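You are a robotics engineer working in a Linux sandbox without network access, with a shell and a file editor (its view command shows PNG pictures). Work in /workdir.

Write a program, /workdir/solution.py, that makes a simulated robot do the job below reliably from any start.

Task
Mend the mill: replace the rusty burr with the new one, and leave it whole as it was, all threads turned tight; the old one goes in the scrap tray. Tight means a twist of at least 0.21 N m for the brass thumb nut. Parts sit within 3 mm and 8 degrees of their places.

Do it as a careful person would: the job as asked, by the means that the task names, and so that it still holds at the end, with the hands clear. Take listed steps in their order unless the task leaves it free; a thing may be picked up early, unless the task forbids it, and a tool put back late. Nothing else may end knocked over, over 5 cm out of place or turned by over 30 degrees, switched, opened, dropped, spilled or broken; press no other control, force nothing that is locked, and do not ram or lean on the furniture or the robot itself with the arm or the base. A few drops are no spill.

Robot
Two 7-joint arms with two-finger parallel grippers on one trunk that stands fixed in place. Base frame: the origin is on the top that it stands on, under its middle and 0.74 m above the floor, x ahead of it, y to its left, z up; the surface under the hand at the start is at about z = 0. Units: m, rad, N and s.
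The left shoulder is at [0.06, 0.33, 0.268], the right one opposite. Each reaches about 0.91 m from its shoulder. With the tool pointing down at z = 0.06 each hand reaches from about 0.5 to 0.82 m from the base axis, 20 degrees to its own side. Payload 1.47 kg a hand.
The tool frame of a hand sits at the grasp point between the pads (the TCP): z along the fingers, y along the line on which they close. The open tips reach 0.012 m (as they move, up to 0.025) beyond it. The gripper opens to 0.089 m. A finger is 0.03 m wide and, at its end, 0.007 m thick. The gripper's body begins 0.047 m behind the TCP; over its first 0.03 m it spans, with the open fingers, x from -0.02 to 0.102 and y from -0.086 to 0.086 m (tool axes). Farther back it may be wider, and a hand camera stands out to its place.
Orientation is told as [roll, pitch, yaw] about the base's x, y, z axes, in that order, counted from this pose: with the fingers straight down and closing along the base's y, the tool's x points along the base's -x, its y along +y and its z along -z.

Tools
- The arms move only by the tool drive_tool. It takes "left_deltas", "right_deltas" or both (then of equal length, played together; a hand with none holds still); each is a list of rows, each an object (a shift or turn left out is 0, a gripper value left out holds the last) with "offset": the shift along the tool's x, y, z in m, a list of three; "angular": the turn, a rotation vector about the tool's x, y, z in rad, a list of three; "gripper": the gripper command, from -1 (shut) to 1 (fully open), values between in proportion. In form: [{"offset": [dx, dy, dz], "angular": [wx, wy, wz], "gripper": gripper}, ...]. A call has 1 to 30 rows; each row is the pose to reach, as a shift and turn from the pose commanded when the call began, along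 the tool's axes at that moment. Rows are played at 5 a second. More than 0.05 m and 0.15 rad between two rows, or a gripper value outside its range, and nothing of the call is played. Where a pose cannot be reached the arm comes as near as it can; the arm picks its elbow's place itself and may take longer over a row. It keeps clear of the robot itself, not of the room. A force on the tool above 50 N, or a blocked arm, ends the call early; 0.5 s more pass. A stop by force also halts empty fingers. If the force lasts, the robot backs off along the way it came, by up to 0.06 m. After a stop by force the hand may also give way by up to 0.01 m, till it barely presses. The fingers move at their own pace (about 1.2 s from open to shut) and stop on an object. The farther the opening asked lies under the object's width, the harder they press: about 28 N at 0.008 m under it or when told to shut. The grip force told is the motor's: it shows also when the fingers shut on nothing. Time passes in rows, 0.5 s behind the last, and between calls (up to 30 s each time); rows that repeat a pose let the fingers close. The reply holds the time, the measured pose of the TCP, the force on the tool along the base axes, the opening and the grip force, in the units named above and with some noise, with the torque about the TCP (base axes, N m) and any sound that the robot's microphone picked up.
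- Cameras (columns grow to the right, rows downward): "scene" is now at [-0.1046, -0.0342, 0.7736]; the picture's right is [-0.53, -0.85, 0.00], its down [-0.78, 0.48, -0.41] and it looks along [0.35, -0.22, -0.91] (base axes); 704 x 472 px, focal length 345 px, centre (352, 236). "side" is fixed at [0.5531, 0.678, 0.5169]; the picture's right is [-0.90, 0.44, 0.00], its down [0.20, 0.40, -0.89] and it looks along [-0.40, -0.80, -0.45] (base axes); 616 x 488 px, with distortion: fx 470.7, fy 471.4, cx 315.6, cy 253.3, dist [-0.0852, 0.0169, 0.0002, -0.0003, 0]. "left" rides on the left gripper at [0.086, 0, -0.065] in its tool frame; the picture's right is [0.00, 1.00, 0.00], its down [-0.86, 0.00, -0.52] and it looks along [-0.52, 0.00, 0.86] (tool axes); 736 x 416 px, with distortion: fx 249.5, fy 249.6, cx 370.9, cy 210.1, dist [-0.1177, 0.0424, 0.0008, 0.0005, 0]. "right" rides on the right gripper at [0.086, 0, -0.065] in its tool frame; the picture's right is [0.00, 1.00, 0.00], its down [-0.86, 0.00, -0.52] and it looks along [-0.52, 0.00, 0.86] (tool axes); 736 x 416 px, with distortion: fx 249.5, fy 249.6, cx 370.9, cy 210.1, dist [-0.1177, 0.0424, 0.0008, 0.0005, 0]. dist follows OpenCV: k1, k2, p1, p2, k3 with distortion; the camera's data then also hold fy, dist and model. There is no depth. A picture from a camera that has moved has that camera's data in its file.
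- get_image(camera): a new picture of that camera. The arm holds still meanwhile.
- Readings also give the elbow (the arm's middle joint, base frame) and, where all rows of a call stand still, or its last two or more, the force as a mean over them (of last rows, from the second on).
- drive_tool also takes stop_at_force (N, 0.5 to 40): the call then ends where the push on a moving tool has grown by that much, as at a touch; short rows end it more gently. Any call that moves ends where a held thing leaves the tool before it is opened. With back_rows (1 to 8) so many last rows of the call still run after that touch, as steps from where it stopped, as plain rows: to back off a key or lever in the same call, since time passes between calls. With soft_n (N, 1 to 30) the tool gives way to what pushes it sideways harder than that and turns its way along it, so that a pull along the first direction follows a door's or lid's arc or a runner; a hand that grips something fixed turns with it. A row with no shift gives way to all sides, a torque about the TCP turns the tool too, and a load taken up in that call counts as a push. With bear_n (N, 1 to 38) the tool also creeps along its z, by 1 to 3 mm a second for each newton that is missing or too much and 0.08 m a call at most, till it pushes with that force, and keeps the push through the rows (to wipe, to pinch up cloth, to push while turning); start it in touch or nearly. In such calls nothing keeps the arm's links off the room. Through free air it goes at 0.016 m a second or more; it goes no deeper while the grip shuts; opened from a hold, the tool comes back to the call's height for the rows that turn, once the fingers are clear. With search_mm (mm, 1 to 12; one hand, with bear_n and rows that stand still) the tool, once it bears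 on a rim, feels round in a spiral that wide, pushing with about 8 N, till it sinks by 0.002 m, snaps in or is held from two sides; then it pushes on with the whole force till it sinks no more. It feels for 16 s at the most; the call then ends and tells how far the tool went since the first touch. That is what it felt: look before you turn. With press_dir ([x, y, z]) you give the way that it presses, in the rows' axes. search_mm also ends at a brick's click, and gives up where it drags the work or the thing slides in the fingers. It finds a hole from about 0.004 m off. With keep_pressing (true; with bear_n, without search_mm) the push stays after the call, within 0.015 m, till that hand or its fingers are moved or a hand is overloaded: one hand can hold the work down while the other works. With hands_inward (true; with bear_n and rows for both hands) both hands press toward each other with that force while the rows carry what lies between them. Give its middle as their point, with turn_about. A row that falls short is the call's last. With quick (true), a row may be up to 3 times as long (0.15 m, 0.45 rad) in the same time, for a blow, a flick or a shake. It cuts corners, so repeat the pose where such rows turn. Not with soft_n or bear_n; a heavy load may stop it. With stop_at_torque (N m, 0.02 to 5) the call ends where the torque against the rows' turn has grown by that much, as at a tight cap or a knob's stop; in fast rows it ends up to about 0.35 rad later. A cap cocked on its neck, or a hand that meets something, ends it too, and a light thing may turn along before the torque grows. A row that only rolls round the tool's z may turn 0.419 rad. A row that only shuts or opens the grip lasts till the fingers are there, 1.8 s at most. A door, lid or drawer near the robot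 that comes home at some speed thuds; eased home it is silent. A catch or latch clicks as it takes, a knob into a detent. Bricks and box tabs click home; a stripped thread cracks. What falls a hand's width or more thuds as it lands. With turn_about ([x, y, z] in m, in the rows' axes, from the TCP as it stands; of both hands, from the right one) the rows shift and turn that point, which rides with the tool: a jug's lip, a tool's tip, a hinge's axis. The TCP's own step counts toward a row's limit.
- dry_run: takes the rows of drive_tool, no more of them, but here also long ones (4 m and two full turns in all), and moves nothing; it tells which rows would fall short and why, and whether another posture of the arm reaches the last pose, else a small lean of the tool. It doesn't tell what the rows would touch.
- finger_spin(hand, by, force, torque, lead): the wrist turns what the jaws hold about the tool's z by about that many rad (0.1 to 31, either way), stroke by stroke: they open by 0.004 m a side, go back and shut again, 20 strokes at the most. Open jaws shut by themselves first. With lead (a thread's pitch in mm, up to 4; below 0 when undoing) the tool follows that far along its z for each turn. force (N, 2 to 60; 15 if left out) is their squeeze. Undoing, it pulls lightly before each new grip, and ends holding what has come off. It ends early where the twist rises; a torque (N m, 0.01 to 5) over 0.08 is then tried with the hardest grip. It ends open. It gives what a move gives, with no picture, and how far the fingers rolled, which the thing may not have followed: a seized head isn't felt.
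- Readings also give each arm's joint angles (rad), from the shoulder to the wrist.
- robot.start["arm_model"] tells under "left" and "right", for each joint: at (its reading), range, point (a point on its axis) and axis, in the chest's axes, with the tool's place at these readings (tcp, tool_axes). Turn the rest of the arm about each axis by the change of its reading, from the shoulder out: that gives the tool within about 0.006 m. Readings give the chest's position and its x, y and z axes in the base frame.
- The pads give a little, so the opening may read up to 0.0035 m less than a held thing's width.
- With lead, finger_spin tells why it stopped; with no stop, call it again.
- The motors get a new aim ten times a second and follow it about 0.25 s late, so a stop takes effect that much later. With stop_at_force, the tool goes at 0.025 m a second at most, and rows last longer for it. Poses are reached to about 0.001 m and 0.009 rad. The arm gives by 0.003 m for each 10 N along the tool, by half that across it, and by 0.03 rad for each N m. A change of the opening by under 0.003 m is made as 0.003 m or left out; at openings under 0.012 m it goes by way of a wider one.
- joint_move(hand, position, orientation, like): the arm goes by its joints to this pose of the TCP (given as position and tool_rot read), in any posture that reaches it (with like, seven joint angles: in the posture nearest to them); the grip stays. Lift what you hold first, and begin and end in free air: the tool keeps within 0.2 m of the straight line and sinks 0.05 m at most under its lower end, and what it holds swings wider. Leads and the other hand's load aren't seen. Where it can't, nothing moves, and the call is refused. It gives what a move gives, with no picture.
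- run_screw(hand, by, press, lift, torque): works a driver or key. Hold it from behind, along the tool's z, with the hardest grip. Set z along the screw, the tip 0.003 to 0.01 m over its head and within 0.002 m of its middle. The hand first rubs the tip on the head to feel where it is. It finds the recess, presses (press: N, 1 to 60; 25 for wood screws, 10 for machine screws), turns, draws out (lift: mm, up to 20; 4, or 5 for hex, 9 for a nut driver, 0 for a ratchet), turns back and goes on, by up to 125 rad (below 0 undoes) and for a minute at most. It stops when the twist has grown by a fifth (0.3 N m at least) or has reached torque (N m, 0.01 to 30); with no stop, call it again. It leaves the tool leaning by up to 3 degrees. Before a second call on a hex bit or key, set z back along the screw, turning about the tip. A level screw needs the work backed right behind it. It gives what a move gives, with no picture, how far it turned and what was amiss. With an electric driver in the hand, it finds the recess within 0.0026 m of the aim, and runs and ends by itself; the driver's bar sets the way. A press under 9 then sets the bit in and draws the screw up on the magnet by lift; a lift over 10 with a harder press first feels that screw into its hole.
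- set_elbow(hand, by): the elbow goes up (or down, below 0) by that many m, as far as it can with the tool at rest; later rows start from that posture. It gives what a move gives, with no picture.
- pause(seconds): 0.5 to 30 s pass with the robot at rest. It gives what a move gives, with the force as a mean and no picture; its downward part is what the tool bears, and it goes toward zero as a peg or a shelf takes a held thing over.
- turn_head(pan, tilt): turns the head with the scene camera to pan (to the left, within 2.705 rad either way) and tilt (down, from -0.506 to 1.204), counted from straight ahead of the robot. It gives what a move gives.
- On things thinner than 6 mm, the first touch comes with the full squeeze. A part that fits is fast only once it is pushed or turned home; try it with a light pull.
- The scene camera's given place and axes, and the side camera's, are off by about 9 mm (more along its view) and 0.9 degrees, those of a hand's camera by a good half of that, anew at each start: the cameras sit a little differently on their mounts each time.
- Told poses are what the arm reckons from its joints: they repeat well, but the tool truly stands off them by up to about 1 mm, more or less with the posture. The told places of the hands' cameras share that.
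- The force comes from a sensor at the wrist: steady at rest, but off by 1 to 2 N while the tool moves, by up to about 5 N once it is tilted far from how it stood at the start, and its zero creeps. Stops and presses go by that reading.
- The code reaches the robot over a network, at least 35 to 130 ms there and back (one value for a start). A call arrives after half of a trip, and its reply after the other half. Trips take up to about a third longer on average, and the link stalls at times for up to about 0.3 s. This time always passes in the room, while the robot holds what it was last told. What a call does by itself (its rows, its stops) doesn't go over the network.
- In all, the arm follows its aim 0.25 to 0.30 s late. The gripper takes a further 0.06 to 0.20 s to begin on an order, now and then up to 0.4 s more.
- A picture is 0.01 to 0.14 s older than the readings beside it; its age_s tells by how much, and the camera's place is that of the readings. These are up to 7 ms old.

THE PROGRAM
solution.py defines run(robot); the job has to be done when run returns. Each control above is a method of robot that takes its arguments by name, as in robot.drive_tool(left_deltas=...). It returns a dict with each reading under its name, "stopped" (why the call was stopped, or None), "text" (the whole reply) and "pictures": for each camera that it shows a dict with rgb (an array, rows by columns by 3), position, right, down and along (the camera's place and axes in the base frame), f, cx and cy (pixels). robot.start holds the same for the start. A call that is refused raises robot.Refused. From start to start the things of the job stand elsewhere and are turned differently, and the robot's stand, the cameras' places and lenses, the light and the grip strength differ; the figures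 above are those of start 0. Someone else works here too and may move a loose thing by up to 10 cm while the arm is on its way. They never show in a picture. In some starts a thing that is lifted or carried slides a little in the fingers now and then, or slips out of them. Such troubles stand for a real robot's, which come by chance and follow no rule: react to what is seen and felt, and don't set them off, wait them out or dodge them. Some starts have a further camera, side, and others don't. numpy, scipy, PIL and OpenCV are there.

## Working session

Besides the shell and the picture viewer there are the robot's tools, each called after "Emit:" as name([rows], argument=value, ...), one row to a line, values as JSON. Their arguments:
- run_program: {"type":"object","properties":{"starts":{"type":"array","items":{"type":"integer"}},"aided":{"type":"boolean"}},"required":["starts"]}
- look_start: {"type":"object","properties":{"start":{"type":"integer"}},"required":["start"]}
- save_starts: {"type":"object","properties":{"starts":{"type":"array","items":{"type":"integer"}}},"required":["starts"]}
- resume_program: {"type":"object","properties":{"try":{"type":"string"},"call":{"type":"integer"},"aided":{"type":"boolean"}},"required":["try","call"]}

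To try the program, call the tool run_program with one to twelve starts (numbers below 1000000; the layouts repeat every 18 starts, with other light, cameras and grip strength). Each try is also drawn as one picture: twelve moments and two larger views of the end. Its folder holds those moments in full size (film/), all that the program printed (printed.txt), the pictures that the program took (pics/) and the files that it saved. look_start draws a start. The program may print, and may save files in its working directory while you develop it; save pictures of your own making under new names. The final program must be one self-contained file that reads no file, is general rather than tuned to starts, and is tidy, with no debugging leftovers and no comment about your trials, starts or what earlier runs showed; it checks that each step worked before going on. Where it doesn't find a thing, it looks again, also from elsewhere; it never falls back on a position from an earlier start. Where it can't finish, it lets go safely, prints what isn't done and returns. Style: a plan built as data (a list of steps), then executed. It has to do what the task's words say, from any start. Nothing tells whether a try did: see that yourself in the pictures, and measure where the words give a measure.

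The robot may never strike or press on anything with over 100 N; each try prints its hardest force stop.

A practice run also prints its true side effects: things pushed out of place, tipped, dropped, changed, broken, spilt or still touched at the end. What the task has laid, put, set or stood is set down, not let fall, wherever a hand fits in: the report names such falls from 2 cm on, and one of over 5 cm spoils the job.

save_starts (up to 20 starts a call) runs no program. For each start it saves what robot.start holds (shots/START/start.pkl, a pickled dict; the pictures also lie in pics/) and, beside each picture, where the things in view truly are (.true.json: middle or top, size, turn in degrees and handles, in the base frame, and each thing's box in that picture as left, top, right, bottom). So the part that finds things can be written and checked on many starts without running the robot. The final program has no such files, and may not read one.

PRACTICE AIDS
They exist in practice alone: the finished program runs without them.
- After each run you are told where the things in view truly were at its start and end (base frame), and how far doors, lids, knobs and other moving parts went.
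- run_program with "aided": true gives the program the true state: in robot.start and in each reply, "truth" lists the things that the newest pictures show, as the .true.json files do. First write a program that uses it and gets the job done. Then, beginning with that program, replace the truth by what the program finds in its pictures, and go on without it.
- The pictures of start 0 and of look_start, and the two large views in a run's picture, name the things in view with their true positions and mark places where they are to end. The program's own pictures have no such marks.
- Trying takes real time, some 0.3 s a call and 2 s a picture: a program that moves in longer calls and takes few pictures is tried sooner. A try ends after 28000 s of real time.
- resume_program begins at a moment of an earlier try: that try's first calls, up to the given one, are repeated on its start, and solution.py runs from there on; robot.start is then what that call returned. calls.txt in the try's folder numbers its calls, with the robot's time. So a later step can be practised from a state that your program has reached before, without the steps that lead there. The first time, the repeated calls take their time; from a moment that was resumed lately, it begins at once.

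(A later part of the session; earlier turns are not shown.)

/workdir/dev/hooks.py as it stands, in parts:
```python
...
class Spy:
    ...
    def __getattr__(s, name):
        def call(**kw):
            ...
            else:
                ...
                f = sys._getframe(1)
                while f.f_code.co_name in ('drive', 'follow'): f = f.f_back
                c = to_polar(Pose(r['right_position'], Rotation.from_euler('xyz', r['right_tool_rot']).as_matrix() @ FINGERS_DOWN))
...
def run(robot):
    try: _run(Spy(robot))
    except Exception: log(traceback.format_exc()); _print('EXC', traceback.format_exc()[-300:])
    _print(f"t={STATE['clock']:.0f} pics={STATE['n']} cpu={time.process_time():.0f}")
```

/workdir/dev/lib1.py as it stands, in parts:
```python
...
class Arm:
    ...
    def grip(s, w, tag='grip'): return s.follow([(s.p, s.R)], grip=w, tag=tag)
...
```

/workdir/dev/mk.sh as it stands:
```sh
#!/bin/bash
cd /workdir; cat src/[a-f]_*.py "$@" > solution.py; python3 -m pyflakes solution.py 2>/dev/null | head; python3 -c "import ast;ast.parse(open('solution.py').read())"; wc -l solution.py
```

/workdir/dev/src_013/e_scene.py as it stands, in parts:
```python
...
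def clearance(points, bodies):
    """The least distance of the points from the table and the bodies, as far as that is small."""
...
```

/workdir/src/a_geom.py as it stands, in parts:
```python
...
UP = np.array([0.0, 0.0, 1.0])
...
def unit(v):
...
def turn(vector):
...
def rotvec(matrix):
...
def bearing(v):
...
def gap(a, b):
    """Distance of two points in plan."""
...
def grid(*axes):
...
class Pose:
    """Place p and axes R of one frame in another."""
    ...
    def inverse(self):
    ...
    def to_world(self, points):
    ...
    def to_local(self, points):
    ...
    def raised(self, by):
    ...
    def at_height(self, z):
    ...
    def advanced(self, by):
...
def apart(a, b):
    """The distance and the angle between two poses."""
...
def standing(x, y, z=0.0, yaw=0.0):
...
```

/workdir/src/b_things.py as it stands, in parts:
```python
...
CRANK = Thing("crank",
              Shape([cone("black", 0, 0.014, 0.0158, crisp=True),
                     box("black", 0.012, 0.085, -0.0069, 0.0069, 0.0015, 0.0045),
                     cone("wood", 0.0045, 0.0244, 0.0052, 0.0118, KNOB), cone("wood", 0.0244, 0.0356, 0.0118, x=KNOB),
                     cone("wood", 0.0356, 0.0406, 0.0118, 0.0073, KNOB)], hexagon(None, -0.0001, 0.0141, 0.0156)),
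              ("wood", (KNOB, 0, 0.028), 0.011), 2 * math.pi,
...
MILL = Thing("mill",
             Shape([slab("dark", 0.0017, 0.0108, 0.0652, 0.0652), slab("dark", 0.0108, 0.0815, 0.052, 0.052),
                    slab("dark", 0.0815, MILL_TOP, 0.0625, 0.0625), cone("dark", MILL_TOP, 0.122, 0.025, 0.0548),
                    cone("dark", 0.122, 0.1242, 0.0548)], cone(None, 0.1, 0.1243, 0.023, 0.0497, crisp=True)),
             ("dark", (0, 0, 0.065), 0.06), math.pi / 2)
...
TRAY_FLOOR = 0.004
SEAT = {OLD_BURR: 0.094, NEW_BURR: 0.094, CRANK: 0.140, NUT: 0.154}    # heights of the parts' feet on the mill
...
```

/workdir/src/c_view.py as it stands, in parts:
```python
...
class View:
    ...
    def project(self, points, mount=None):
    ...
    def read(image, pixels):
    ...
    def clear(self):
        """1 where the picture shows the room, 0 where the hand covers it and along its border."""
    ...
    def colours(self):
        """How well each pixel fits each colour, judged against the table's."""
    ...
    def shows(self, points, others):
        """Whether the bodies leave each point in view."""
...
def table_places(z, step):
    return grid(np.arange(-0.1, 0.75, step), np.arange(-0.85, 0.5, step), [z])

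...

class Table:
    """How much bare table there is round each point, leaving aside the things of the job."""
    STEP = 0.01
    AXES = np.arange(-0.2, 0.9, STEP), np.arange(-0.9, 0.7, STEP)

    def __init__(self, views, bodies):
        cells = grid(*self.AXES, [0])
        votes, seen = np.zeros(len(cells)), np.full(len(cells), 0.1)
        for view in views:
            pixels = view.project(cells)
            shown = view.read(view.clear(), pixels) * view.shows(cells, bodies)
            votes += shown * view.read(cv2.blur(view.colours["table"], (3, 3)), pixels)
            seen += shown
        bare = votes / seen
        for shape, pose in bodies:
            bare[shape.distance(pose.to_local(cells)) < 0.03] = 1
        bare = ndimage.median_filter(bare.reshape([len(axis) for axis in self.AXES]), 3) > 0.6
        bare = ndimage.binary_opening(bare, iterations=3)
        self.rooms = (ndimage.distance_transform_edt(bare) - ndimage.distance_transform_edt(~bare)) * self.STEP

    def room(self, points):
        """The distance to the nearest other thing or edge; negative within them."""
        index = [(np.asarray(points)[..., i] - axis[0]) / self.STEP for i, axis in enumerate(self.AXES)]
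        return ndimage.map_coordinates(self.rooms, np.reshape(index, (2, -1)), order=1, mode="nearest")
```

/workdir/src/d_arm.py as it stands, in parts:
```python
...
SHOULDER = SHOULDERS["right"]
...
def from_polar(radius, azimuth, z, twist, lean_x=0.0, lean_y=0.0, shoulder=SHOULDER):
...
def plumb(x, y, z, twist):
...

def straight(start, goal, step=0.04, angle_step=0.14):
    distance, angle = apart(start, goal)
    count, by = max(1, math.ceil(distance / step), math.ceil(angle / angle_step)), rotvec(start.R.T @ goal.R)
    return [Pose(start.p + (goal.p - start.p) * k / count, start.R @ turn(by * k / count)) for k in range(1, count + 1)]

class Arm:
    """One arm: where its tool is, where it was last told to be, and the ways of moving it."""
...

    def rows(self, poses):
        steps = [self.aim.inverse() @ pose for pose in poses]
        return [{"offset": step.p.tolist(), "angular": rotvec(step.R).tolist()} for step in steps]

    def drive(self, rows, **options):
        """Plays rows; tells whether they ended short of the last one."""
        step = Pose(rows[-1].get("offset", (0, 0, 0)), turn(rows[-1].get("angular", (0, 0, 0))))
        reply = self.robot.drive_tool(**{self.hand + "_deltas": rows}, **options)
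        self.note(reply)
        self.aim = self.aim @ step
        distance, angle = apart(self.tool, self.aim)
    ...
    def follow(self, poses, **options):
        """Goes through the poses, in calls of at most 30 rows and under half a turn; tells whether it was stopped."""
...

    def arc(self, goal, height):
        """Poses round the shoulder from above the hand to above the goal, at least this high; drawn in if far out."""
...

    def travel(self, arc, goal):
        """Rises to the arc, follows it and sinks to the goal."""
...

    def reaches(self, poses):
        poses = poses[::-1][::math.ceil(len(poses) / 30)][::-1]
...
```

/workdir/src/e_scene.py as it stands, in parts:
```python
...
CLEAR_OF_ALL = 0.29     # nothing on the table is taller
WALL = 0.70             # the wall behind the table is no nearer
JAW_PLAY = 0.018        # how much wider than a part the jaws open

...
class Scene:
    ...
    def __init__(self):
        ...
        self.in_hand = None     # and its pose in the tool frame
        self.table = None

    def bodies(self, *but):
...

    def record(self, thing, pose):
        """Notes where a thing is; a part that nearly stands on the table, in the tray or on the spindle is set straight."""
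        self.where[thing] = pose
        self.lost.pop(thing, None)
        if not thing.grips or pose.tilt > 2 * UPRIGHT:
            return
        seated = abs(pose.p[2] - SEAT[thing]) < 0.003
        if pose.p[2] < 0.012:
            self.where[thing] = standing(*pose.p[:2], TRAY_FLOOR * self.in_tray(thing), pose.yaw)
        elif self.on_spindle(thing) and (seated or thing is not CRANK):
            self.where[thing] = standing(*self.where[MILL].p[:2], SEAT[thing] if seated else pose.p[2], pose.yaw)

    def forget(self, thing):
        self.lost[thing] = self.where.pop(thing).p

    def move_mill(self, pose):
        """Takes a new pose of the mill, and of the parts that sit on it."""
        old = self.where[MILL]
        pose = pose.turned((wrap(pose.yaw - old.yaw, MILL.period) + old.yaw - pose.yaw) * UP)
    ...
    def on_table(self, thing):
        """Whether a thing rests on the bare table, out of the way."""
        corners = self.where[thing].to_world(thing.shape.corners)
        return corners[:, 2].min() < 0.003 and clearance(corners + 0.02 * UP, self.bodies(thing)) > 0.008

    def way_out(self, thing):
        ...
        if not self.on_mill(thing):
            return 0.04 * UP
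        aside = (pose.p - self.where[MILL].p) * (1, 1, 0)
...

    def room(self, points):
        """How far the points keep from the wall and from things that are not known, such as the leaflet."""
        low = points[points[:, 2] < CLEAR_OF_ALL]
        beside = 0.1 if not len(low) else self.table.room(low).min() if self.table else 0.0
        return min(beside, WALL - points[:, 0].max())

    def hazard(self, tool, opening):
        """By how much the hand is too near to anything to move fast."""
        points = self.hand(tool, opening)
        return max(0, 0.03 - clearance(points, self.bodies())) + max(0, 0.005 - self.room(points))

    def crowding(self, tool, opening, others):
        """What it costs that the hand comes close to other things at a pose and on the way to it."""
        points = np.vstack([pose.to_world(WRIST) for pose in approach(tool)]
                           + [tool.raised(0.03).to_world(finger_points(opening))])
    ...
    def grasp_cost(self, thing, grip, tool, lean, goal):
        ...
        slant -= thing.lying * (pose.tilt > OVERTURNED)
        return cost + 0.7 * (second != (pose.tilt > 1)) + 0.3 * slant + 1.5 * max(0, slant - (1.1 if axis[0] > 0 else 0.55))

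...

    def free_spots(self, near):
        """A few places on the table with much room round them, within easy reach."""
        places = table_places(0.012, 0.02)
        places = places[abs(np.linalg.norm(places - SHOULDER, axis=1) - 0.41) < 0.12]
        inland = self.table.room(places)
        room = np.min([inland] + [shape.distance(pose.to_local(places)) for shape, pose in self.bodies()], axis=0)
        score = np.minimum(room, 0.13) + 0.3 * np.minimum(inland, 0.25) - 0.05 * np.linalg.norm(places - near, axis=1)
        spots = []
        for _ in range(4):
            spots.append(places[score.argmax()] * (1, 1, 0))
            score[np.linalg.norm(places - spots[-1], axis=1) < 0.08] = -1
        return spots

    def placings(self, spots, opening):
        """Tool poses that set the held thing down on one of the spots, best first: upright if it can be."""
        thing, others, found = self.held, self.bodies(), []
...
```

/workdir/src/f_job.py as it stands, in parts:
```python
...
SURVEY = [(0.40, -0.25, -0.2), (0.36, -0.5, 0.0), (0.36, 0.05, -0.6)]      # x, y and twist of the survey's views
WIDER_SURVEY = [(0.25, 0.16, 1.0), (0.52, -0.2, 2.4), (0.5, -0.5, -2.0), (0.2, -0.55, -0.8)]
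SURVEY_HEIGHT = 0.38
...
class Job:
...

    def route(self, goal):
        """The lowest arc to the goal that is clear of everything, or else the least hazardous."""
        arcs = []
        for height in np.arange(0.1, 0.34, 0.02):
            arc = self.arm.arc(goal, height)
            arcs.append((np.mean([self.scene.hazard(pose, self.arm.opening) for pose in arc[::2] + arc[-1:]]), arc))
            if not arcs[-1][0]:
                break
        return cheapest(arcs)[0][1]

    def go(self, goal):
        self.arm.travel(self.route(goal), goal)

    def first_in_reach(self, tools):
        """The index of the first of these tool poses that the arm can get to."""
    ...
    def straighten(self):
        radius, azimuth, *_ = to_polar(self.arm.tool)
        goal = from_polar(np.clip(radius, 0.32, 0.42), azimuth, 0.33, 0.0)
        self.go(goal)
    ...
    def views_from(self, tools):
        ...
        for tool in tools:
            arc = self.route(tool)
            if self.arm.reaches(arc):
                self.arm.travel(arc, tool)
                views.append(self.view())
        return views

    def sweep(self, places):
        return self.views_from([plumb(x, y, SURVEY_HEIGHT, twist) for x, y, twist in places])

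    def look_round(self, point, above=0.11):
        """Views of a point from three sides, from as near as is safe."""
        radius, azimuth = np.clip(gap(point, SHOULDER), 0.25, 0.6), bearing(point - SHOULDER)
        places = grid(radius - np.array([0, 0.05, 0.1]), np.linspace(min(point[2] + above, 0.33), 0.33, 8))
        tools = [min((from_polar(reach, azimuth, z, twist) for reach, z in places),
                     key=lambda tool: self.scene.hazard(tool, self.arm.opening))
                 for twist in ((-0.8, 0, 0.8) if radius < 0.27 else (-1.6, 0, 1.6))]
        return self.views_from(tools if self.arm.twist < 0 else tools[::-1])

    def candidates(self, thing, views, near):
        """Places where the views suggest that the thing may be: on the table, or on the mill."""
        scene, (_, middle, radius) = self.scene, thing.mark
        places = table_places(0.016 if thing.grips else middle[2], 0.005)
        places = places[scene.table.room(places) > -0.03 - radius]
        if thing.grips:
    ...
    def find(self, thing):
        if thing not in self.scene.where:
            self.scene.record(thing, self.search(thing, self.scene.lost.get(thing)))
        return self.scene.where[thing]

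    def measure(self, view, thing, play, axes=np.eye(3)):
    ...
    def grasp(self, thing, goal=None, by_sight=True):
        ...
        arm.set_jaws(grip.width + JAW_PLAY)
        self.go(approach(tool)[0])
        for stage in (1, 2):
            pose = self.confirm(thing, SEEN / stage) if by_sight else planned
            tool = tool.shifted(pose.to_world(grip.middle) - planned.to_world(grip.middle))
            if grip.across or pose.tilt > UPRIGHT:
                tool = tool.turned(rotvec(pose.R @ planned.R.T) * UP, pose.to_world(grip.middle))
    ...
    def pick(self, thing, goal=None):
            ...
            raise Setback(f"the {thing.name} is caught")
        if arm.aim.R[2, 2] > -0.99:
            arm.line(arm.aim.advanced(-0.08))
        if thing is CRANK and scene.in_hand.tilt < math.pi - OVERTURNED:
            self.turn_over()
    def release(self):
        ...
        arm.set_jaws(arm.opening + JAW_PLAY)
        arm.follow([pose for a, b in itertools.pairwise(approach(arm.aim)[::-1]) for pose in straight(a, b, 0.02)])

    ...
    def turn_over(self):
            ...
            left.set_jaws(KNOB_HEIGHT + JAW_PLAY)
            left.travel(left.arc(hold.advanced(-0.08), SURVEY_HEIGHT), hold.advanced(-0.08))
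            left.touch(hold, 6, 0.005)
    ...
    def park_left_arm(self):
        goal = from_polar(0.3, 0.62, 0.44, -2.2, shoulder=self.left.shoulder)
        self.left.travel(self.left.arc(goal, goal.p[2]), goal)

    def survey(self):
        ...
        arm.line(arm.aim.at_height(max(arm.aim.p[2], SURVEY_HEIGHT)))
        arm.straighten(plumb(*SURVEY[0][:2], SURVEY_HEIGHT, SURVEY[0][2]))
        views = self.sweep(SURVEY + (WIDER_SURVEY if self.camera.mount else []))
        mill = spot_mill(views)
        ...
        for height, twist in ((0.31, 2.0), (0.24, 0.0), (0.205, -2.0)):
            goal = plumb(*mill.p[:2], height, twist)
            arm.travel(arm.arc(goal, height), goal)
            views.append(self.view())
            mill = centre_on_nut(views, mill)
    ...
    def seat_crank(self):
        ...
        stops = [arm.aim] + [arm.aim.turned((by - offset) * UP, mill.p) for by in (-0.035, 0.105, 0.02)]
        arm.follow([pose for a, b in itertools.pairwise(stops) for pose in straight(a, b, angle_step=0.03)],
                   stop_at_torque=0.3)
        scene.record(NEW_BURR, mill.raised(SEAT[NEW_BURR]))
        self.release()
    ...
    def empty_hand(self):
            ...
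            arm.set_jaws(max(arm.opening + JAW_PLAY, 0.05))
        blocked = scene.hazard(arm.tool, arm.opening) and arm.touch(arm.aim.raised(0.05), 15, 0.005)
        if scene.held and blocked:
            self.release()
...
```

```bash
cd /workdir; rm -rf dev/src_014; cp -r src dev/src_014; python3 - <<'EOF'
def edit(p, *pairs):
    s=open(p).read()
    for a,b in pairs:
        if isinstance(a,tuple):
            i=s.index(a[0]); j=s.index(a[1],i) if a[1] else len(s); s=s[:i]+b+s[j:]
        else:
            assert s.count(a)==1,(p,a,s.count(a)); s=s.replace(a,b)
    open(p,'w').write(s)
open('dev/ed.py','w').write('''def edit(p, *pairs):
    p='/workdir/src/'+p if '/' not in p else p
    s=open(p).read()
    for a,b in pairs:
        if isinstance(a,tuple):
            i=s.index(a[0]); j=s.index(a[1],i) if a[1] else len(s); s=s[:i]+b+s[j:]
        else:
            assert s.count(a)==1,(p,a,s.count(a)); s=s.replace(a,b)
    open(p,'w').write(s)
''')
edit('src/c_view.py',
 ('''grid(np.arange(-0.1, 0.75, step), np.arange(-0.85, 0.5, step), [z])''','''grid(np.arange(-0.15, 0.88, step), np.arange(-0.98, 0.6, step), [z])'''),
 (('class Table:','    def room(self'),'''class Table:
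    """How much bare table there is round each point, leaving aside the things of the job."""
    STEP = 0.01
    AXES = np.arange(-0.2, 0.95, STEP), np.arange(-1.05, 0.7, STEP)
    CELLS = grid(*AXES, [0])

    def __init__(self, views=(), bodies=()):
        self.votes, self.seen = np.zeros(len(self.CELLS)), np.full(len(self.CELLS), 0.1)
        self.learn(views, bodies)

    def learn(self, views, bodies):
        for view in views:
            pixels = view.project(self.CELLS)
            shown = view.read(view.clear(), pixels) * view.shows(self.CELLS, bodies)
            self.votes += shown * view.read(cv2.blur(view.colours["table"], (3, 3)), pixels)
            self.seen += shown
        for shape, pose in bodies:
            beneath = shape.distance(pose.to_local(self.CELLS)) < 0.03
            self.votes[beneath] = self.seen[beneath] = 10
        bare = ndimage.median_filter((self.votes / self.seen).reshape([len(axis) for axis in self.AXES]), 3) > 0.6
        bare = ndimage.binary_opening(bare, iterations=3)
        self.rooms = (ndimage.distance_transform_edt(bare) - ndimage.distance_transform_edt(~bare)) * self.STEP

'''))
edit('src/d_arm.py',
 ('''class Arm:''','''def through(stops, **steps):
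    return [pose for start, goal in itertools.pairwise(stops) for pose in straight(start, goal, **steps)]


class Arm:'''),
 (('    def rows(self','    def drive(self'),'''    def rows(self, poses):
        """The poses as rows, with turns that run on past half a turn."""
        rows, before = [], np.zeros(3)
        for step in (self.aim.inverse() @ pose for pose in poses):
            by = rotvec(step.R)
            before = min(by, by - 2 * math.pi * unit(by), key=lambda option: np.linalg.norm(option - before))
            rows.append({"offset": step.p.tolist(), "angular": before.tolist()})
        return rows

'''),
 ('''    def arc(self, goal, height):''','''    def arc(self, goal, height=0.0):'''),
 (('    def travel(self','    def reaches('),'''    def swing(self, goal, height):
        self.glide(through([self.aim, *self.arc(goal, height), goal]))

'''),
 ('''def straight(start, goal, step=0.04, angle_step=0.14):
    distance, angle = apart(start, goal)
''','''def straight(start, goal, step=0.045, angle_step=0.14):
    distance, angle = apart(start, goal)
'''),
 ('''    return [pose for start, goal in itertools.pairwise(stops) for pose in straight(start, goal, **steps)]
''','''    legs = [leg for leg in itertools.pairwise(stops) if max(apart(*leg)) > 1e-4]
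    return [pose for leg in legs for pose in straight(*leg, **steps)] or stops[-1:]
'''))
edit('src/e_scene.py',
 ('''WALL = 0.70             # the wall behind the table is no nearer
''','''CLEAR_OF_PARTS = 0.065  # no loose part is
'''),
 ('''        self.table = None
''','''        self.table = Table()
        self.wall = 0.70        # the wall behind the table is no nearer
'''),
 (('    def record(self','    def forget('),'''    def record(self, thing, pose):
        """Notes where a thing is; a part is taken to rest on what it is close to, and to stand if it nearly does."""
        self.where[thing] = pose
        self.lost.pop(thing, None)
        self.wall = max(self.wall, self.corners(thing)[:, 0].max())
        if not thing.grips:
            return
        seated = abs(pose.p[2] - SEAT[thing]) < 0.003
        if self.corners(thing)[:, 2].min() < 0.012:
            self.where[thing] = pose = standing(*pose.p, pose.yaw) if pose.tilt < 2 * UPRIGHT else pose
            self.where[thing] = pose.raised(TRAY_FLOOR * self.in_tray(thing) - self.corners(thing)[:, 2].min())
        elif self.on_spindle(thing) and (seated or thing is not CRANK):
            self.where[thing] = standing(*self.where[MILL].p[:2], SEAT[thing] if seated else pose.p[2], pose.yaw)

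    def corners(self, thing):
        return self.where[thing].to_world(thing.shape.corners)

'''),
 ('''        corners = self.where[thing].to_world(thing.shape.corners)
''','''        corners = self.corners(thing)
'''),
 ('''            return 0.04 * UP''','''            return 0.03 * UP'''),
 (('    def room(self','    def crowding('),'''    def room(self, points):
        """How far the points keep from the wall and from things that are not known, such as the leaflet."""
        beside = np.where(points[:, 2] < CLEAR_OF_ALL, self.table.room(points), 0.1)
        return min(beside.min(), self.wall - points[:, 0].max())

    def cleared(self, tool, opening, floor=CLEAR_OF_PARTS):
        """The tool pose, raised till the hand is above the floor and well clear of everything."""
        points = self.hand(tool, opening)
        rise = max(0, (np.where(self.table.room(points) < 0.005, CLEAR_OF_ALL, floor) - points[:, 2]).max())
        while clearance(points + rise * UP, self.bodies()) < 0.025:
            rise += 0.01
        return tool.raised(rise)

'''),
 ('''1.5 * max(0, slant - (1.1 if axis[0] > 0 else 0.55))''','''4 * max(0, slant - (1.1 if axis[0] > 0 else 0.55))'''),
 (('    def free_spots(self','    def placings('),'''    def free_spots(self, near):
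        """A few places on the table with much room round them, within easy reach; right below, if that will do."""
        places = table_places(0.012, 0.02)
        places = places[abs(np.linalg.norm(places - SHOULDER, axis=1) - 0.41) < 0.12]
        inland, distance = self.table.room(places), np.linalg.norm(places - near, axis=1)
        room = np.min([inland] + [shape.distance(pose.to_local(places)) for shape, pose in self.bodies()], axis=0)
        score = np.minimum(room, 0.13) + 0.3 * np.minimum(inland, 0.25) - 0.1 * distance
        score += (room > 0.07) * (np.linalg.norm((places - near)[:, :2], axis=1) < 0.015)
        spots = []
        for _ in range(4):
            spots.append(places[score.argmax()] * (1, 1, 0))
            score[np.linalg.norm(places - spots[-1], axis=1) < 0.08] = -1
        return spots

'''))
edit('src/f_job.py',
 ('''WIDER_SURVEY = [(0.25, 0.16, 1.0), (0.52, -0.2, 2.4), (0.5, -0.5, -2.0), (0.2, -0.55, -0.8)]''',
  '''WIDER_SURVEY = [(0.3, 0.12, -2.2), (0.5, -0.25, -2.2), (0.5, -0.4, 2.2), (0.3, -0.65, 2.2), (0.25, -0.6, 0.0)]'''),
 (('    def route(self','    def first_in_reach'),'''    def route(self, goal):
        """Poses round the shoulder to the goal that are clear of everything; a part is carried as low as may be."""
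        scene, arm = self.scene, self.arm
        arc = [pose.at_height(min(arm.aim.p[2], goal.p[2])) if scene.held else pose for pose in arm.arc(goal)]
        floors = [min(CLEAR_OF_PARTS, 0.025 + 0.4 * gap(pose.p, arm.aim.p)) for pose in arc]
        heights = [scene.cleared(pose, arm.opening, floor).p[2] for pose, floor in zip(arc, floors)]
        return through([arm.aim, *map(Pose.at_height, arc, ndimage.maximum_filter1d(heights, 3)), goal])

    def go(self, goal):
        self.arm.glide(self.route(goal))

'''),
 ('''            arc = self.route(tool)
            if self.arm.reaches(arc):
                self.arm.travel(arc, tool)
''','''            way = self.route(tool)
            if self.arm.reaches(way):
                self.arm.glide(way)
'''),
 (('    def sweep(self','    def candidates('),'''    def sweep(self, places):
        """Views from high up; they also show more of the table."""
        self.straighten()
        views = self.views_from([plumb(x, y, SURVEY_HEIGHT, twist) for x, y, twist in places])
        self.scene.table.learn(views, self.scene.bodies())
        return views

    def look_round(self, point, above=0.11):
        """Views of a point from three sides, from as near as is safe."""
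        azimuth = bearing(point - SHOULDER)
        farthest = min(0.6, (self.scene.wall - 0.11 - SHOULDER[0]) / max(math.cos(azimuth), 0.1))
        radius = np.clip(gap(point, SHOULDER), 0.25, farthest)
        tools = [self.scene.cleared(from_polar(radius, azimuth, point[2] + above, twist), self.arm.opening)
                 for twist in ((-0.8, 0, 0.8) if radius < 0.27 else (-1.6, 0, 1.6))]
        return self.views_from(tools if self.arm.twist < 0 else tools[::-1])

'''),
 ('''            self.scene.record(thing, self.search(thing, self.scene.lost.get(thing)))
''','''            self.scene.record(thing, self.search(thing, self.scene.lost.get(thing)))
            self.scene.table.learn((), self.scene.bodies())
'''),
 ('''if grip.across or pose.tilt > UPRIGHT:''','''if grip.across or math.sin(pose.tilt) > UPRIGHT:'''),
 ('''        if arm.aim.R[2, 2] > -0.99:
            arm.line(arm.aim.advanced(-0.08))
''',''),
 ('''        arm.follow([pose for a, b in itertools.pairwise(approach(arm.aim)[::-1]) for pose in straight(a, b, 0.02)])''',
  '''        arm.follow(through(approach(arm.aim)[::-1], step=0.02))'''),
 ('''        self.go(approach(tool)[0])
        arm.line(tool.raised(0.03))
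''','''        self.go(tool.raised(0.025))
'''),
 ('''left.travel(left.arc(hold.advanced(-0.08), SURVEY_HEIGHT), hold.advanced(-0.08))''','''left.swing(hold.advanced(-0.08), SURVEY_HEIGHT)'''),
 ('''        goal = from_polar(0.3, 0.62, 0.44, -2.2, shoulder=self.left.shoulder)
        self.left.travel(self.left.arc(goal, goal.p[2]), goal)
''','''        self.left.swing(from_polar(0.3, 0.62, 0.44, -2.2, shoulder=self.left.shoulder), 0.44)
'''),
 ('''        arm.straighten(plumb(*SURVEY[0][:2], SURVEY_HEIGHT, SURVEY[0][2]))
''',''),
 ('''            goal = plumb(*mill.p[:2], height, twist)
            arm.travel(arm.arc(goal, height), goal)
''','''            arm.swing(plumb(*mill.p[:2], height, twist), max(height, arm.aim.p[2] - 0.07))
'''),
 ('''        arm.follow([pose for a, b in itertools.pairwise(stops) for pose in straight(a, b, angle_step=0.03)],
                   stop_at_torque=0.3)
''','''        arm.follow(through(stops, angle_step=0.03), stop_at_torque=0.3)
'''),
 ('''        blocked = scene.hazard(arm.tool, arm.opening) and arm.touch(arm.aim.raised(0.05), 15, 0.005)
''','''        rise = min(0.05, scene.cleared(arm.aim, arm.opening, 0.025).p[2] - arm.aim.p[2])
        blocked = rise > 0.001 and arm.touch(arm.aim.raised(rise), 15, 0.005)
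'''),
 ('''        goal = from_polar(np.clip(radius, 0.32, 0.42), azimuth, 0.33, 0.0)''','''        goal = from_polar(np.clip(radius, 0.32, 0.42), azimuth, SURVEY_HEIGHT, 0.0)'''),
)
EOF
sed -i 's/^            arm.swing(plumb(\*mill.p\[:2\], height, twist), max(height, arm.aim.p\[2\] - 0.07))/            arm.swing(plumb(*mill.p[:2], height, twist), height)/' src/f_job.py
sed -i "s/while f.f_code.co_name in ('drive', 'follow')/while f.f_code.co_name in ('drive', 'follow', 'glide')/" dev/hooks.py
dev/mk.sh dev/hooks.py; grep -n "travel\|hazard\|WALL" src/*.py; sed -n '/def survey/,/def lay_aside/p' src/f_job.py
```

```text
1591 solution.py
    def survey(self):
        """Finds the mill, sets the camera's mount right on it, and finds the tray and the new burr."""
        self.scene = scene = Scene()
        arm = self.arm
        arm.line(arm.aim.at_height(max(arm.aim.p[2], SURVEY_HEIGHT)))
        views = self.sweep(SURVEY + (WIDER_SURVEY if self.camera.mount else []))
        mill = spot_mill(views)
        if mill is None:
            raise Setback("the mill is not to be seen")
        arm.set_jaws(0.05)
        for height, twist in ((0.31, 2.0), (0.24, 0.0), (0.205, -2.0)):
            arm.swing(plumb(*mill.p[:2], height, twist), height)
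            views.append(self.view())
            mill = centre_on_nut(views, mill)
            if views[-1].patch("brass", mill.to_world((SEAT[NUT] + 0.011) * UP), 0.016) is None:
                raise Setback("the thumb nut is not to be seen")
        mill, quality = fit(views, whole_mill(mill), mill, ON_TABLE, (), (10, 8, 6, 4, 3, 3, 2, 1.5), calibrate=True)
        if quality < 0.45:
            raise Setback("the mill is not seen clearly")
        scene.where = {MILL: mill} | {part: mill.raised(SEAT[part]) for part in (OLD_BURR, CRANK, NUT)}
        scene.table = Table(views, scene.bodies())
        for thing in (TRAY, NEW_BURR):
            scene.record(thing, self.search(thing, views=views))
        scene.table = Table(views, scene.bodies())

    def lay_aside(self, thing):
```

```bash
cd /workdir; sed -i "s/^    try: _run(Spy(robot))/    import os; log(os.getcwd(), os.getpid())\n    try: _run(Spy(robot))/" dev/hooks.py; sed -i 's/cpu={time.process_time():.0f}")/cpu={time.process_time():.0f} mem={__import__("resource").getrusage(0).ru_maxrss >> 10}")/' dev/hooks.py; sed -i "s/__import__(\"resource\")/__import__('resource')/" dev/hooks.py; dev/mk.sh dev/hooks.py
```

```text
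1592 solution.py
```

Emit:
run_program(starts=[19,21,33,20,23,24,25,26,27,28,30,31], aided=true)

```text
start 19: the program ran to its end; ended at 525 s after 274 calls; force stops 0; side effects: none; picture: runs/015_start19/film.png
truly, at the start (base frame, m): coffee mill middle [0.293, 0.072, 0.083], turned -88.0 degrees; new burr middle [0.421, -0.06, 0.029], turned 48.0 degrees; mill crank middle [0.294, 0.033, 0.161], turned -88.0 degrees; brass thumb nut middle [0.293, 0.072, 0.162], turned -88.0 degrees; rusty burr middle [0.293, 0.072, 0.123], turned -88.0 degrees; scrap top [0.34, -0.24, 0.004], turned -90.0 degrees; scrap tray middle [0.34, -0.24, 0.013], turned -90.0 degrees; leaflet middle [0.525, 0.313, 0.133], turned -92.0 degrees
truly, at the end (base frame, m): coffee mill middle [0.293, 0.071, 0.083], turned -88.0 degrees; new burr middle [0.293, 0.071, 0.123], turned 94.0 degrees; mill crank middle [0.294, 0.033, 0.161], turned -88.0 degrees; brass thumb nut middle [0.293, 0.071, 0.162], turned 165.0 degrees; rusty burr middle [0.34, -0.241, 0.033], turned -117.0 degrees; scrap top [0.34, -0.24, 0.004], turned -90.0 degrees; leaflet middle [0.525, 0.313, 0.133], turned -92.0 degrees
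[347] setback: the thread does not take the thumb nut
[525] The mill is mended.
t=525 pics=39 cpu=33 mem=302

start 21: the program ran to its end; ended at 492 s after 244 calls; force stops 0; side effects: none; picture: runs/015_start21/film.png
truly, at the start (base frame, m): coffee mill middle [0.188, 0.016, 0.083], turned -92.0 degrees; new burr middle [0.308, -0.008, 0.029], turned 117.0 degrees; mill crank middle [0.187, -0.023, 0.161], turned -92.0 degrees; brass thumb nut middle [0.188, 0.016, 0.162], turned -92.0 degrees; rusty burr middle [0.188, 0.016, 0.123], turned -92.0 degrees; scrap top [0.336, -0.176, 0.004], turned -146.0 degrees; scrap tray middle [0.336, -0.176, 0.013], turned -146.0 degrees
truly, at the end (base frame, m): coffee mill middle [0.188, 0.014, 0.083], turned -94.0 degrees; new burr middle [0.188, 0.015, 0.123], turned -153.0 degrees; mill crank middle [0.185, -0.024, 0.161], turned -95.0 degrees; brass thumb nut middle [0.188, 0.014, 0.162], turned -161.0 degrees; rusty burr middle [0.338, -0.176, 0.033], turned -128.0 degrees; scrap top [0.336, -0.176, 0.004], turned -146.0 degrees; leaflet middle [0.546, 0.463, 0.133], turned -88.0 degrees; scrap tray middle [0.336, -0.176, 0.013], turned -146.0 degrees
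[492] The mill is mended.
t=492 pics=34 cpu=32 mem=304

start 33: the program ran to its end; ended at 506 s after 249 calls; force stops 0; side effects: none; picture: runs/015_start33/film.png
truly, at the start (base frame, m): coffee mill middle [0.229, 0.06, 0.083], turned -105.0 degrees; new burr middle [0.394, 0.186, 0.029], turned -110.0 degrees; mill crank middle [0.219, 0.023, 0.161], turned -105.0 degrees; brass thumb nut middle [0.229, 0.06, 0.162], turned -105.0 degrees; rusty burr middle [0.229, 0.06, 0.123], turned -105.0 degrees; scrap top [0.29, -0.19, 0.004], turned -90.0 degrees; scrap tray middle [0.29, -0.19, 0.013], turned -90.0 degrees; leaflet middle [0.46, 0.543, 0.133], turned -107.0 degrees
truly, at the end (base frame, m): coffee mill middle [0.229, 0.061, 0.083], turned -105.0 degrees; new burr middle [0.229, 0.061, 0.123], turned -103.0 degrees; mill crank middle [0.219, 0.023, 0.161], turned -105.0 degrees; brass thumb nut middle [0.229, 0.061, 0.162], turned 176.0 degrees; rusty burr middle [0.292, -0.19, 0.033], turned -126.0 degrees; scrap top [0.29, -0.19, 0.004], turned -90.0 degrees; leaflet middle [0.46, 0.543, 0.133], turned -107.0 degrees
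[506] The mill is mended.
t=506 pics=34 cpu=32 mem=304

start 20: the program ran to its end; ended at 467 s after 233 calls; force stops 0; side effects: none; picture: runs/015_start20/film.png
truly, at the start (base frame, m): coffee mill middle [0.383, -0.267, 0.083], turned -77.0 degrees; new burr middle [0.249, -0.294, 0.029], turned 53.0 degrees; mill crank middle [0.392, -0.305, 0.161], turned -77.0 degrees; brass thumb nut middle [0.383, -0.267, 0.162], turned -77.0 degrees; rusty burr middle [0.383, -0.267, 0.123], turned -77.0 degrees; scrap top [0.34, -0.49, 0.004], turned -90.0 degrees; leaflet middle [0.587, 0.058, 0.133], turned -103.0 degrees; scrap tray middle [0.34, -0.49, 0.013], turned -90.0 degrees
truly, at the end (base frame, m): coffee mill middle [0.382, -0.267, 0.083], turned -76.0 degrees; new burr middle [0.382, -0.266, 0.123], turned -14.0 degrees; mill crank middle [0.393, -0.303, 0.161], turned -73.0 degrees; brass thumb nut middle [0.382, -0.267, 0.162], turned -84.0 degrees; rusty burr middle [0.342, -0.49, 0.033], turned -97.0 degrees; scrap top [0.34, -0.49, 0.004], turned -90.0 degrees; scrap tray middle [0.34, -0.49, 0.013], turned -90.0 degrees
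[467] The mill is mended.
t=467 pics=34 cpu=32 mem=304

start 23: the program ran to its end; ended at 493 s after 258 calls; force stops 0; side effects: none; picture: runs/015_start23/film.png
truly, at the start (base frame, m): coffee mill middle [0.313, -0.21, 0.083], turned -142.0 degrees; new burr middle [0.257, -0.413, 0.029], turned 84.0 degrees; mill crank middle [0.283, -0.234, 0.161], turned -142.0 degrees; brass thumb nut middle [0.313, -0.21, 0.162], turned -142.0 degrees; rusty burr middle [0.313, -0.21, 0.123], turned -142.0 degrees; scrap top [0.29, -0.54, 0.004], turned -90.0 degrees; scrap tray middle [0.29, -0.54, 0.013], turned -90.0 degrees; leaflet middle [0.583, -0.025, 0.133], turned -83.0 degrees
truly, at the end (base frame, m): coffee mill middle [0.313, -0.21, 0.083], turned -142.0 degrees; new burr middle [0.313, -0.21, 0.123], turned 158.0 degrees; mill crank middle [0.282, -0.233, 0.161], turned -144.0 degrees; brass thumb nut middle [0.313, -0.21, 0.162], turned 150.0 degrees; rusty burr middle [0.291, -0.54, 0.033], turned 161.0 degrees; scrap top [0.29, -0.54, 0.004], turned -90.0 degrees; leaflet middle [0.583, -0.025, 0.133], turned -83.0 degrees
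[312] setback: the thumb nut is not where it was
[493] The mill is mended.
t=493 pics=39 cpu=35 mem=297

start 24: the program ran to its end; ended at 523 s after 281 calls; force stops 0; side effects: none; picture: runs/015_start24/film.png
truly, at the start (base frame, m): coffee mill middle [0.32, -0.196, 0.083], turned -103.0 degrees; new burr middle [0.4, -0.402, 0.029], turned -144.0 degrees; mill crank middle [0.311, -0.234, 0.161], turned -103.0 degrees; brass thumb nut middle [0.32, -0.196, 0.162], turned -103.0 degrees; rusty burr middle [0.32, -0.196, 0.123], turned -103.0 degrees; scrap top [0.263, -0.446, 0.004], turned 125.0 degrees; leaflet middle [0.598, 0.012, 0.133], turned -85.0 degrees; scrap tray middle [0.263, -0.446, 0.013], turned 125.0 degrees
truly, at the end (base frame, m): coffee mill middle [0.318, -0.196, 0.083], turned -101.0 degrees; new burr middle [0.318, -0.196, 0.123], turned -99.0 degrees; mill crank middle [0.311, -0.234, 0.161], turned -101.0 degrees; brass thumb nut middle [0.318, -0.196, 0.162], turned -143.0 degrees; rusty burr middle [0.264, -0.448, 0.033], turned -163.0 degrees; scrap top [0.263, -0.446, 0.004], turned 125.0 degrees
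[314] setback: the part slipped in the fingers
[347] setback: the part slipped in the fingers
[523] The mill is mended.
t=523 pics=44 cpu=41 mem=298

start 25: the program ran to its end; ended at 509 s after 264 calls; force stops 0; side effects: none; picture: runs/015_start25/film.png
truly, at the start (base frame, m): coffee mill middle [0.309, -0.104, 0.083], turned -75.0 degrees; new burr middle [0.368, -0.341, 0.029], turned 75.0 degrees; mill crank middle [0.318, -0.141, 0.161], turned -75.0 degrees; brass thumb nut middle [0.309, -0.104, 0.162], turned -75.0 degrees; rusty burr middle [0.309, -0.104, 0.123], turned -75.0 degrees; scrap top [0.34, -0.49, 0.004], turned -90.0 degrees; leaflet middle [0.588, 0.157, 0.133], turned -104.0 degrees; scrap tray middle [0.34, -0.49, 0.013], turned -90.0 degrees
truly, at the end (base frame, m): coffee mill middle [0.308, -0.104, 0.083], turned -75.0 degrees; new burr middle [0.309, -0.103, 0.123], turned 105.0 degrees; mill crank middle [0.318, -0.14, 0.161], turned -77.0 degrees; brass thumb nut middle [0.308, -0.104, 0.162], turned -132.0 degrees; rusty burr middle [0.342, -0.49, 0.033], turned -143.0 degrees; scrap top [0.34, -0.49, 0.004], turned -90.0 degrees
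[290] setback: the part slipped in the fingers
[509] The mill is mended.
t=509 pics=39 cpu=42 mem=304

start 26: the program ran to its end; ended at 506 s after 250 calls; force stops 0; side effects: none; picture: runs/015_start26/film.png
truly, at the start (base frame, m): coffee mill middle [0.118, -0.13, 0.083], turned -100.0 degrees; new burr middle [0.25, -0.256, 0.029], turned 115.0 degrees; mill crank middle [0.111, -0.168, 0.161], turned -100.0 degrees; brass thumb nut middle [0.118, -0.13, 0.162], turned -100.0 degrees; rusty burr middle [0.118, -0.13, 0.123], turned -100.0 degrees; scrap top [0.24, -0.39, 0.004], turned -90.0 degrees; scrap tray middle [0.24, -0.39, 0.013], turned -90.0 degrees
truly, at the end (base frame, m): coffee mill middle [0.118, -0.13, 0.083], turned -107.0 degrees; new burr middle [0.118, -0.13, 0.123], turned 134.0 degrees; mill crank middle [0.108, -0.167, 0.161], turned -104.0 degrees; brass thumb nut middle [0.118, -0.13, 0.162], turned -164.0 degrees; rusty burr middle [0.24, -0.39, 0.033], turned -175.0 degrees; scrap top [0.24, -0.39, 0.004], turned -90.0 degrees
[506] The mill is mended.
t=506 pics=34 cpu=32 mem=304

start 27: the program ran to its end; ended at 529 s after 268 calls; force stops 0; side effects: none; picture: runs/015_start27/film.png
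truly, at the start (base frame, m): coffee mill middle [0.219, -0.236, 0.083], turned -61.0 degrees; new burr middle [0.184, -0.436, 0.029], turned 61.0 degrees; mill crank middle [0.238, -0.27, 0.161], turned -61.0 degrees; brass thumb nut middle [0.219, -0.236, 0.162], turned -61.0 degrees; rusty burr middle [0.219, -0.236, 0.123], turned -61.0 degrees; scrap top [0.33, -0.442, 0.004], turned 84.0 degrees; leaflet middle [0.487, 0.097, 0.133], turned -78.0 degrees; scrap tray middle [0.33, -0.442, 0.013], turned 84.0 degrees
truly, at the end (base frame, m): coffee mill middle [0.216, -0.237, 0.083], turned -58.0 degrees; new burr middle [0.216, -0.236, 0.123], turned 123.0 degrees; mill crank middle [0.236, -0.269, 0.161], turned -59.0 degrees; brass thumb nut middle [0.216, -0.237, 0.162], turned -130.0 degrees; rusty burr middle [0.333, -0.442, 0.033], turned -89.0 degrees; scrap top [0.33, -0.442, 0.004], turned 84.0 degrees; scrap tray middle [0.33, -0.442, 0.013], turned 84.0 degrees
[265] setback: the part slipped in the fingers
[529] The mill is mended.
t=529 pics=40 cpu=36 mem=296

start 28: the program ran to its end; ended at 526 s after 264 calls; force stops 0; side effects: none; picture: runs/015_start28/film.png
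truly, at the start (base frame, m): coffee mill middle [0.22, -0.151, 0.083], turned -85.0 degrees; new burr middle [0.297, -0.397, 0.029], turned -163.0 degrees; mill crank middle [0.224, -0.19, 0.161], turned -85.0 degrees; brass thumb nut middle [0.22, -0.151, 0.162], turned -85.0 degrees; rusty burr middle [0.22, -0.151, 0.123], turned -85.0 degrees; scrap top [0.396, -0.268, 0.004], turned 124.0 degrees; leaflet middle [0.618, 0.123, 0.133], turned -110.0 degrees; scrap tray middle [0.396, -0.268, 0.013], turned 124.0 degrees
truly, at the end (base frame, m): coffee mill middle [0.22, -0.152, 0.083], turned -85.0 degrees; new burr middle [0.22, -0.152, 0.123], turned -85.0 degrees; mill crank middle [0.222, -0.19, 0.161], turned -87.0 degrees; brass thumb nut middle [0.22, -0.152, 0.162], turned -152.0 degrees; rusty burr middle [0.397, -0.267, 0.033], turned -125.0 degrees; scrap top [0.396, -0.268, 0.004], turned 124.0 degrees; scrap tray middle [0.396, -0.268, 0.013], turned 124.0 degrees
[300] setback: the part slipped in the fingers
[526] The mill is mended.
t=526 pics=39 cpu=40 mem=304

start 30: the program ran to its end; ended at 501 s after 246 calls; force stops 0; side effects: none; picture: runs/015_start30/film.png
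truly, at the start (base frame, m): coffee mill middle [0.251, 0.067, 0.083], turned -48.0 degrees; new burr middle [0.387, 0.093, 0.029], turned -99.0 degrees; mill crank middle [0.277, 0.038, 0.161], turned -48.0 degrees; brass thumb nut middle [0.251, 0.067, 0.162], turned -48.0 degrees; rusty burr middle [0.251, 0.067, 0.123], turned -48.0 degrees; scrap top [0.34, -0.14, 0.004], turned -90.0 degrees; scrap tray middle [0.34, -0.14, 0.013], turned -90.0 degrees; leaflet middle [0.493, 0.463, 0.133], turned -97.0 degrees
truly, at the end (base frame, m): coffee mill middle [0.251, 0.067, 0.083], turned -48.0 degrees; new burr middle [0.251, 0.067, 0.123], turned -45.0 degrees; mill crank middle [0.277, 0.038, 0.161], turned -47.0 degrees; brass thumb nut middle [0.251, 0.067, 0.162], turned -112.0 degrees; rusty burr middle [0.341, -0.14, 0.033], turned -74.0 degrees; scrap top [0.34, -0.14, 0.004], turned -90.0 degrees; leaflet middle [0.493, 0.463, 0.133], turned -97.0 degrees; scrap tray middle [0.34, -0.14, 0.013], turned -90.0 degrees
[501] The mill is mended.
t=501 pics=34 cpu=32 mem=303

start 31: the program ran to its end; ended at 526 s after 272 calls; force stops 0; side effects: none; picture: runs/015_start31/film.png
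truly, at the start (base frame, m): coffee mill middle [0.214, -0.029, 0.083], turned -98.0 degrees; new burr middle [0.171, -0.249, 0.029], turned -81.0 degrees; mill crank middle [0.208, -0.068, 0.161], turned -98.0 degrees; brass thumb nut middle [0.214, -0.029, 0.162], turned -98.0 degrees; rusty burr middle [0.214, -0.029, 0.123], turned -98.0 degrees; scrap top [0.24, -0.49, 0.004], turned -90.0 degrees; scrap tray middle [0.24, -0.49, 0.013], turned -90.0 degrees; leaflet middle [0.479, 0.213, 0.133], turned -90.0 degrees
truly, at the end (base frame, m): coffee mill middle [0.213, -0.03, 0.083], turned -99.0 degrees; new burr middle [0.213, -0.029, 0.123], turned -38.0 degrees; mill crank middle [0.209, -0.067, 0.161], turned -97.0 degrees; brass thumb nut middle [0.213, -0.03, 0.162], turned -165.0 degrees; rusty burr middle [0.242, -0.489, 0.033], turned 161.0 degrees; scrap top [0.24, -0.49, 0.004], turned -90.0 degrees
[526] The mill is mended.
t=526 pics=41 cpu=42 mem=308
```

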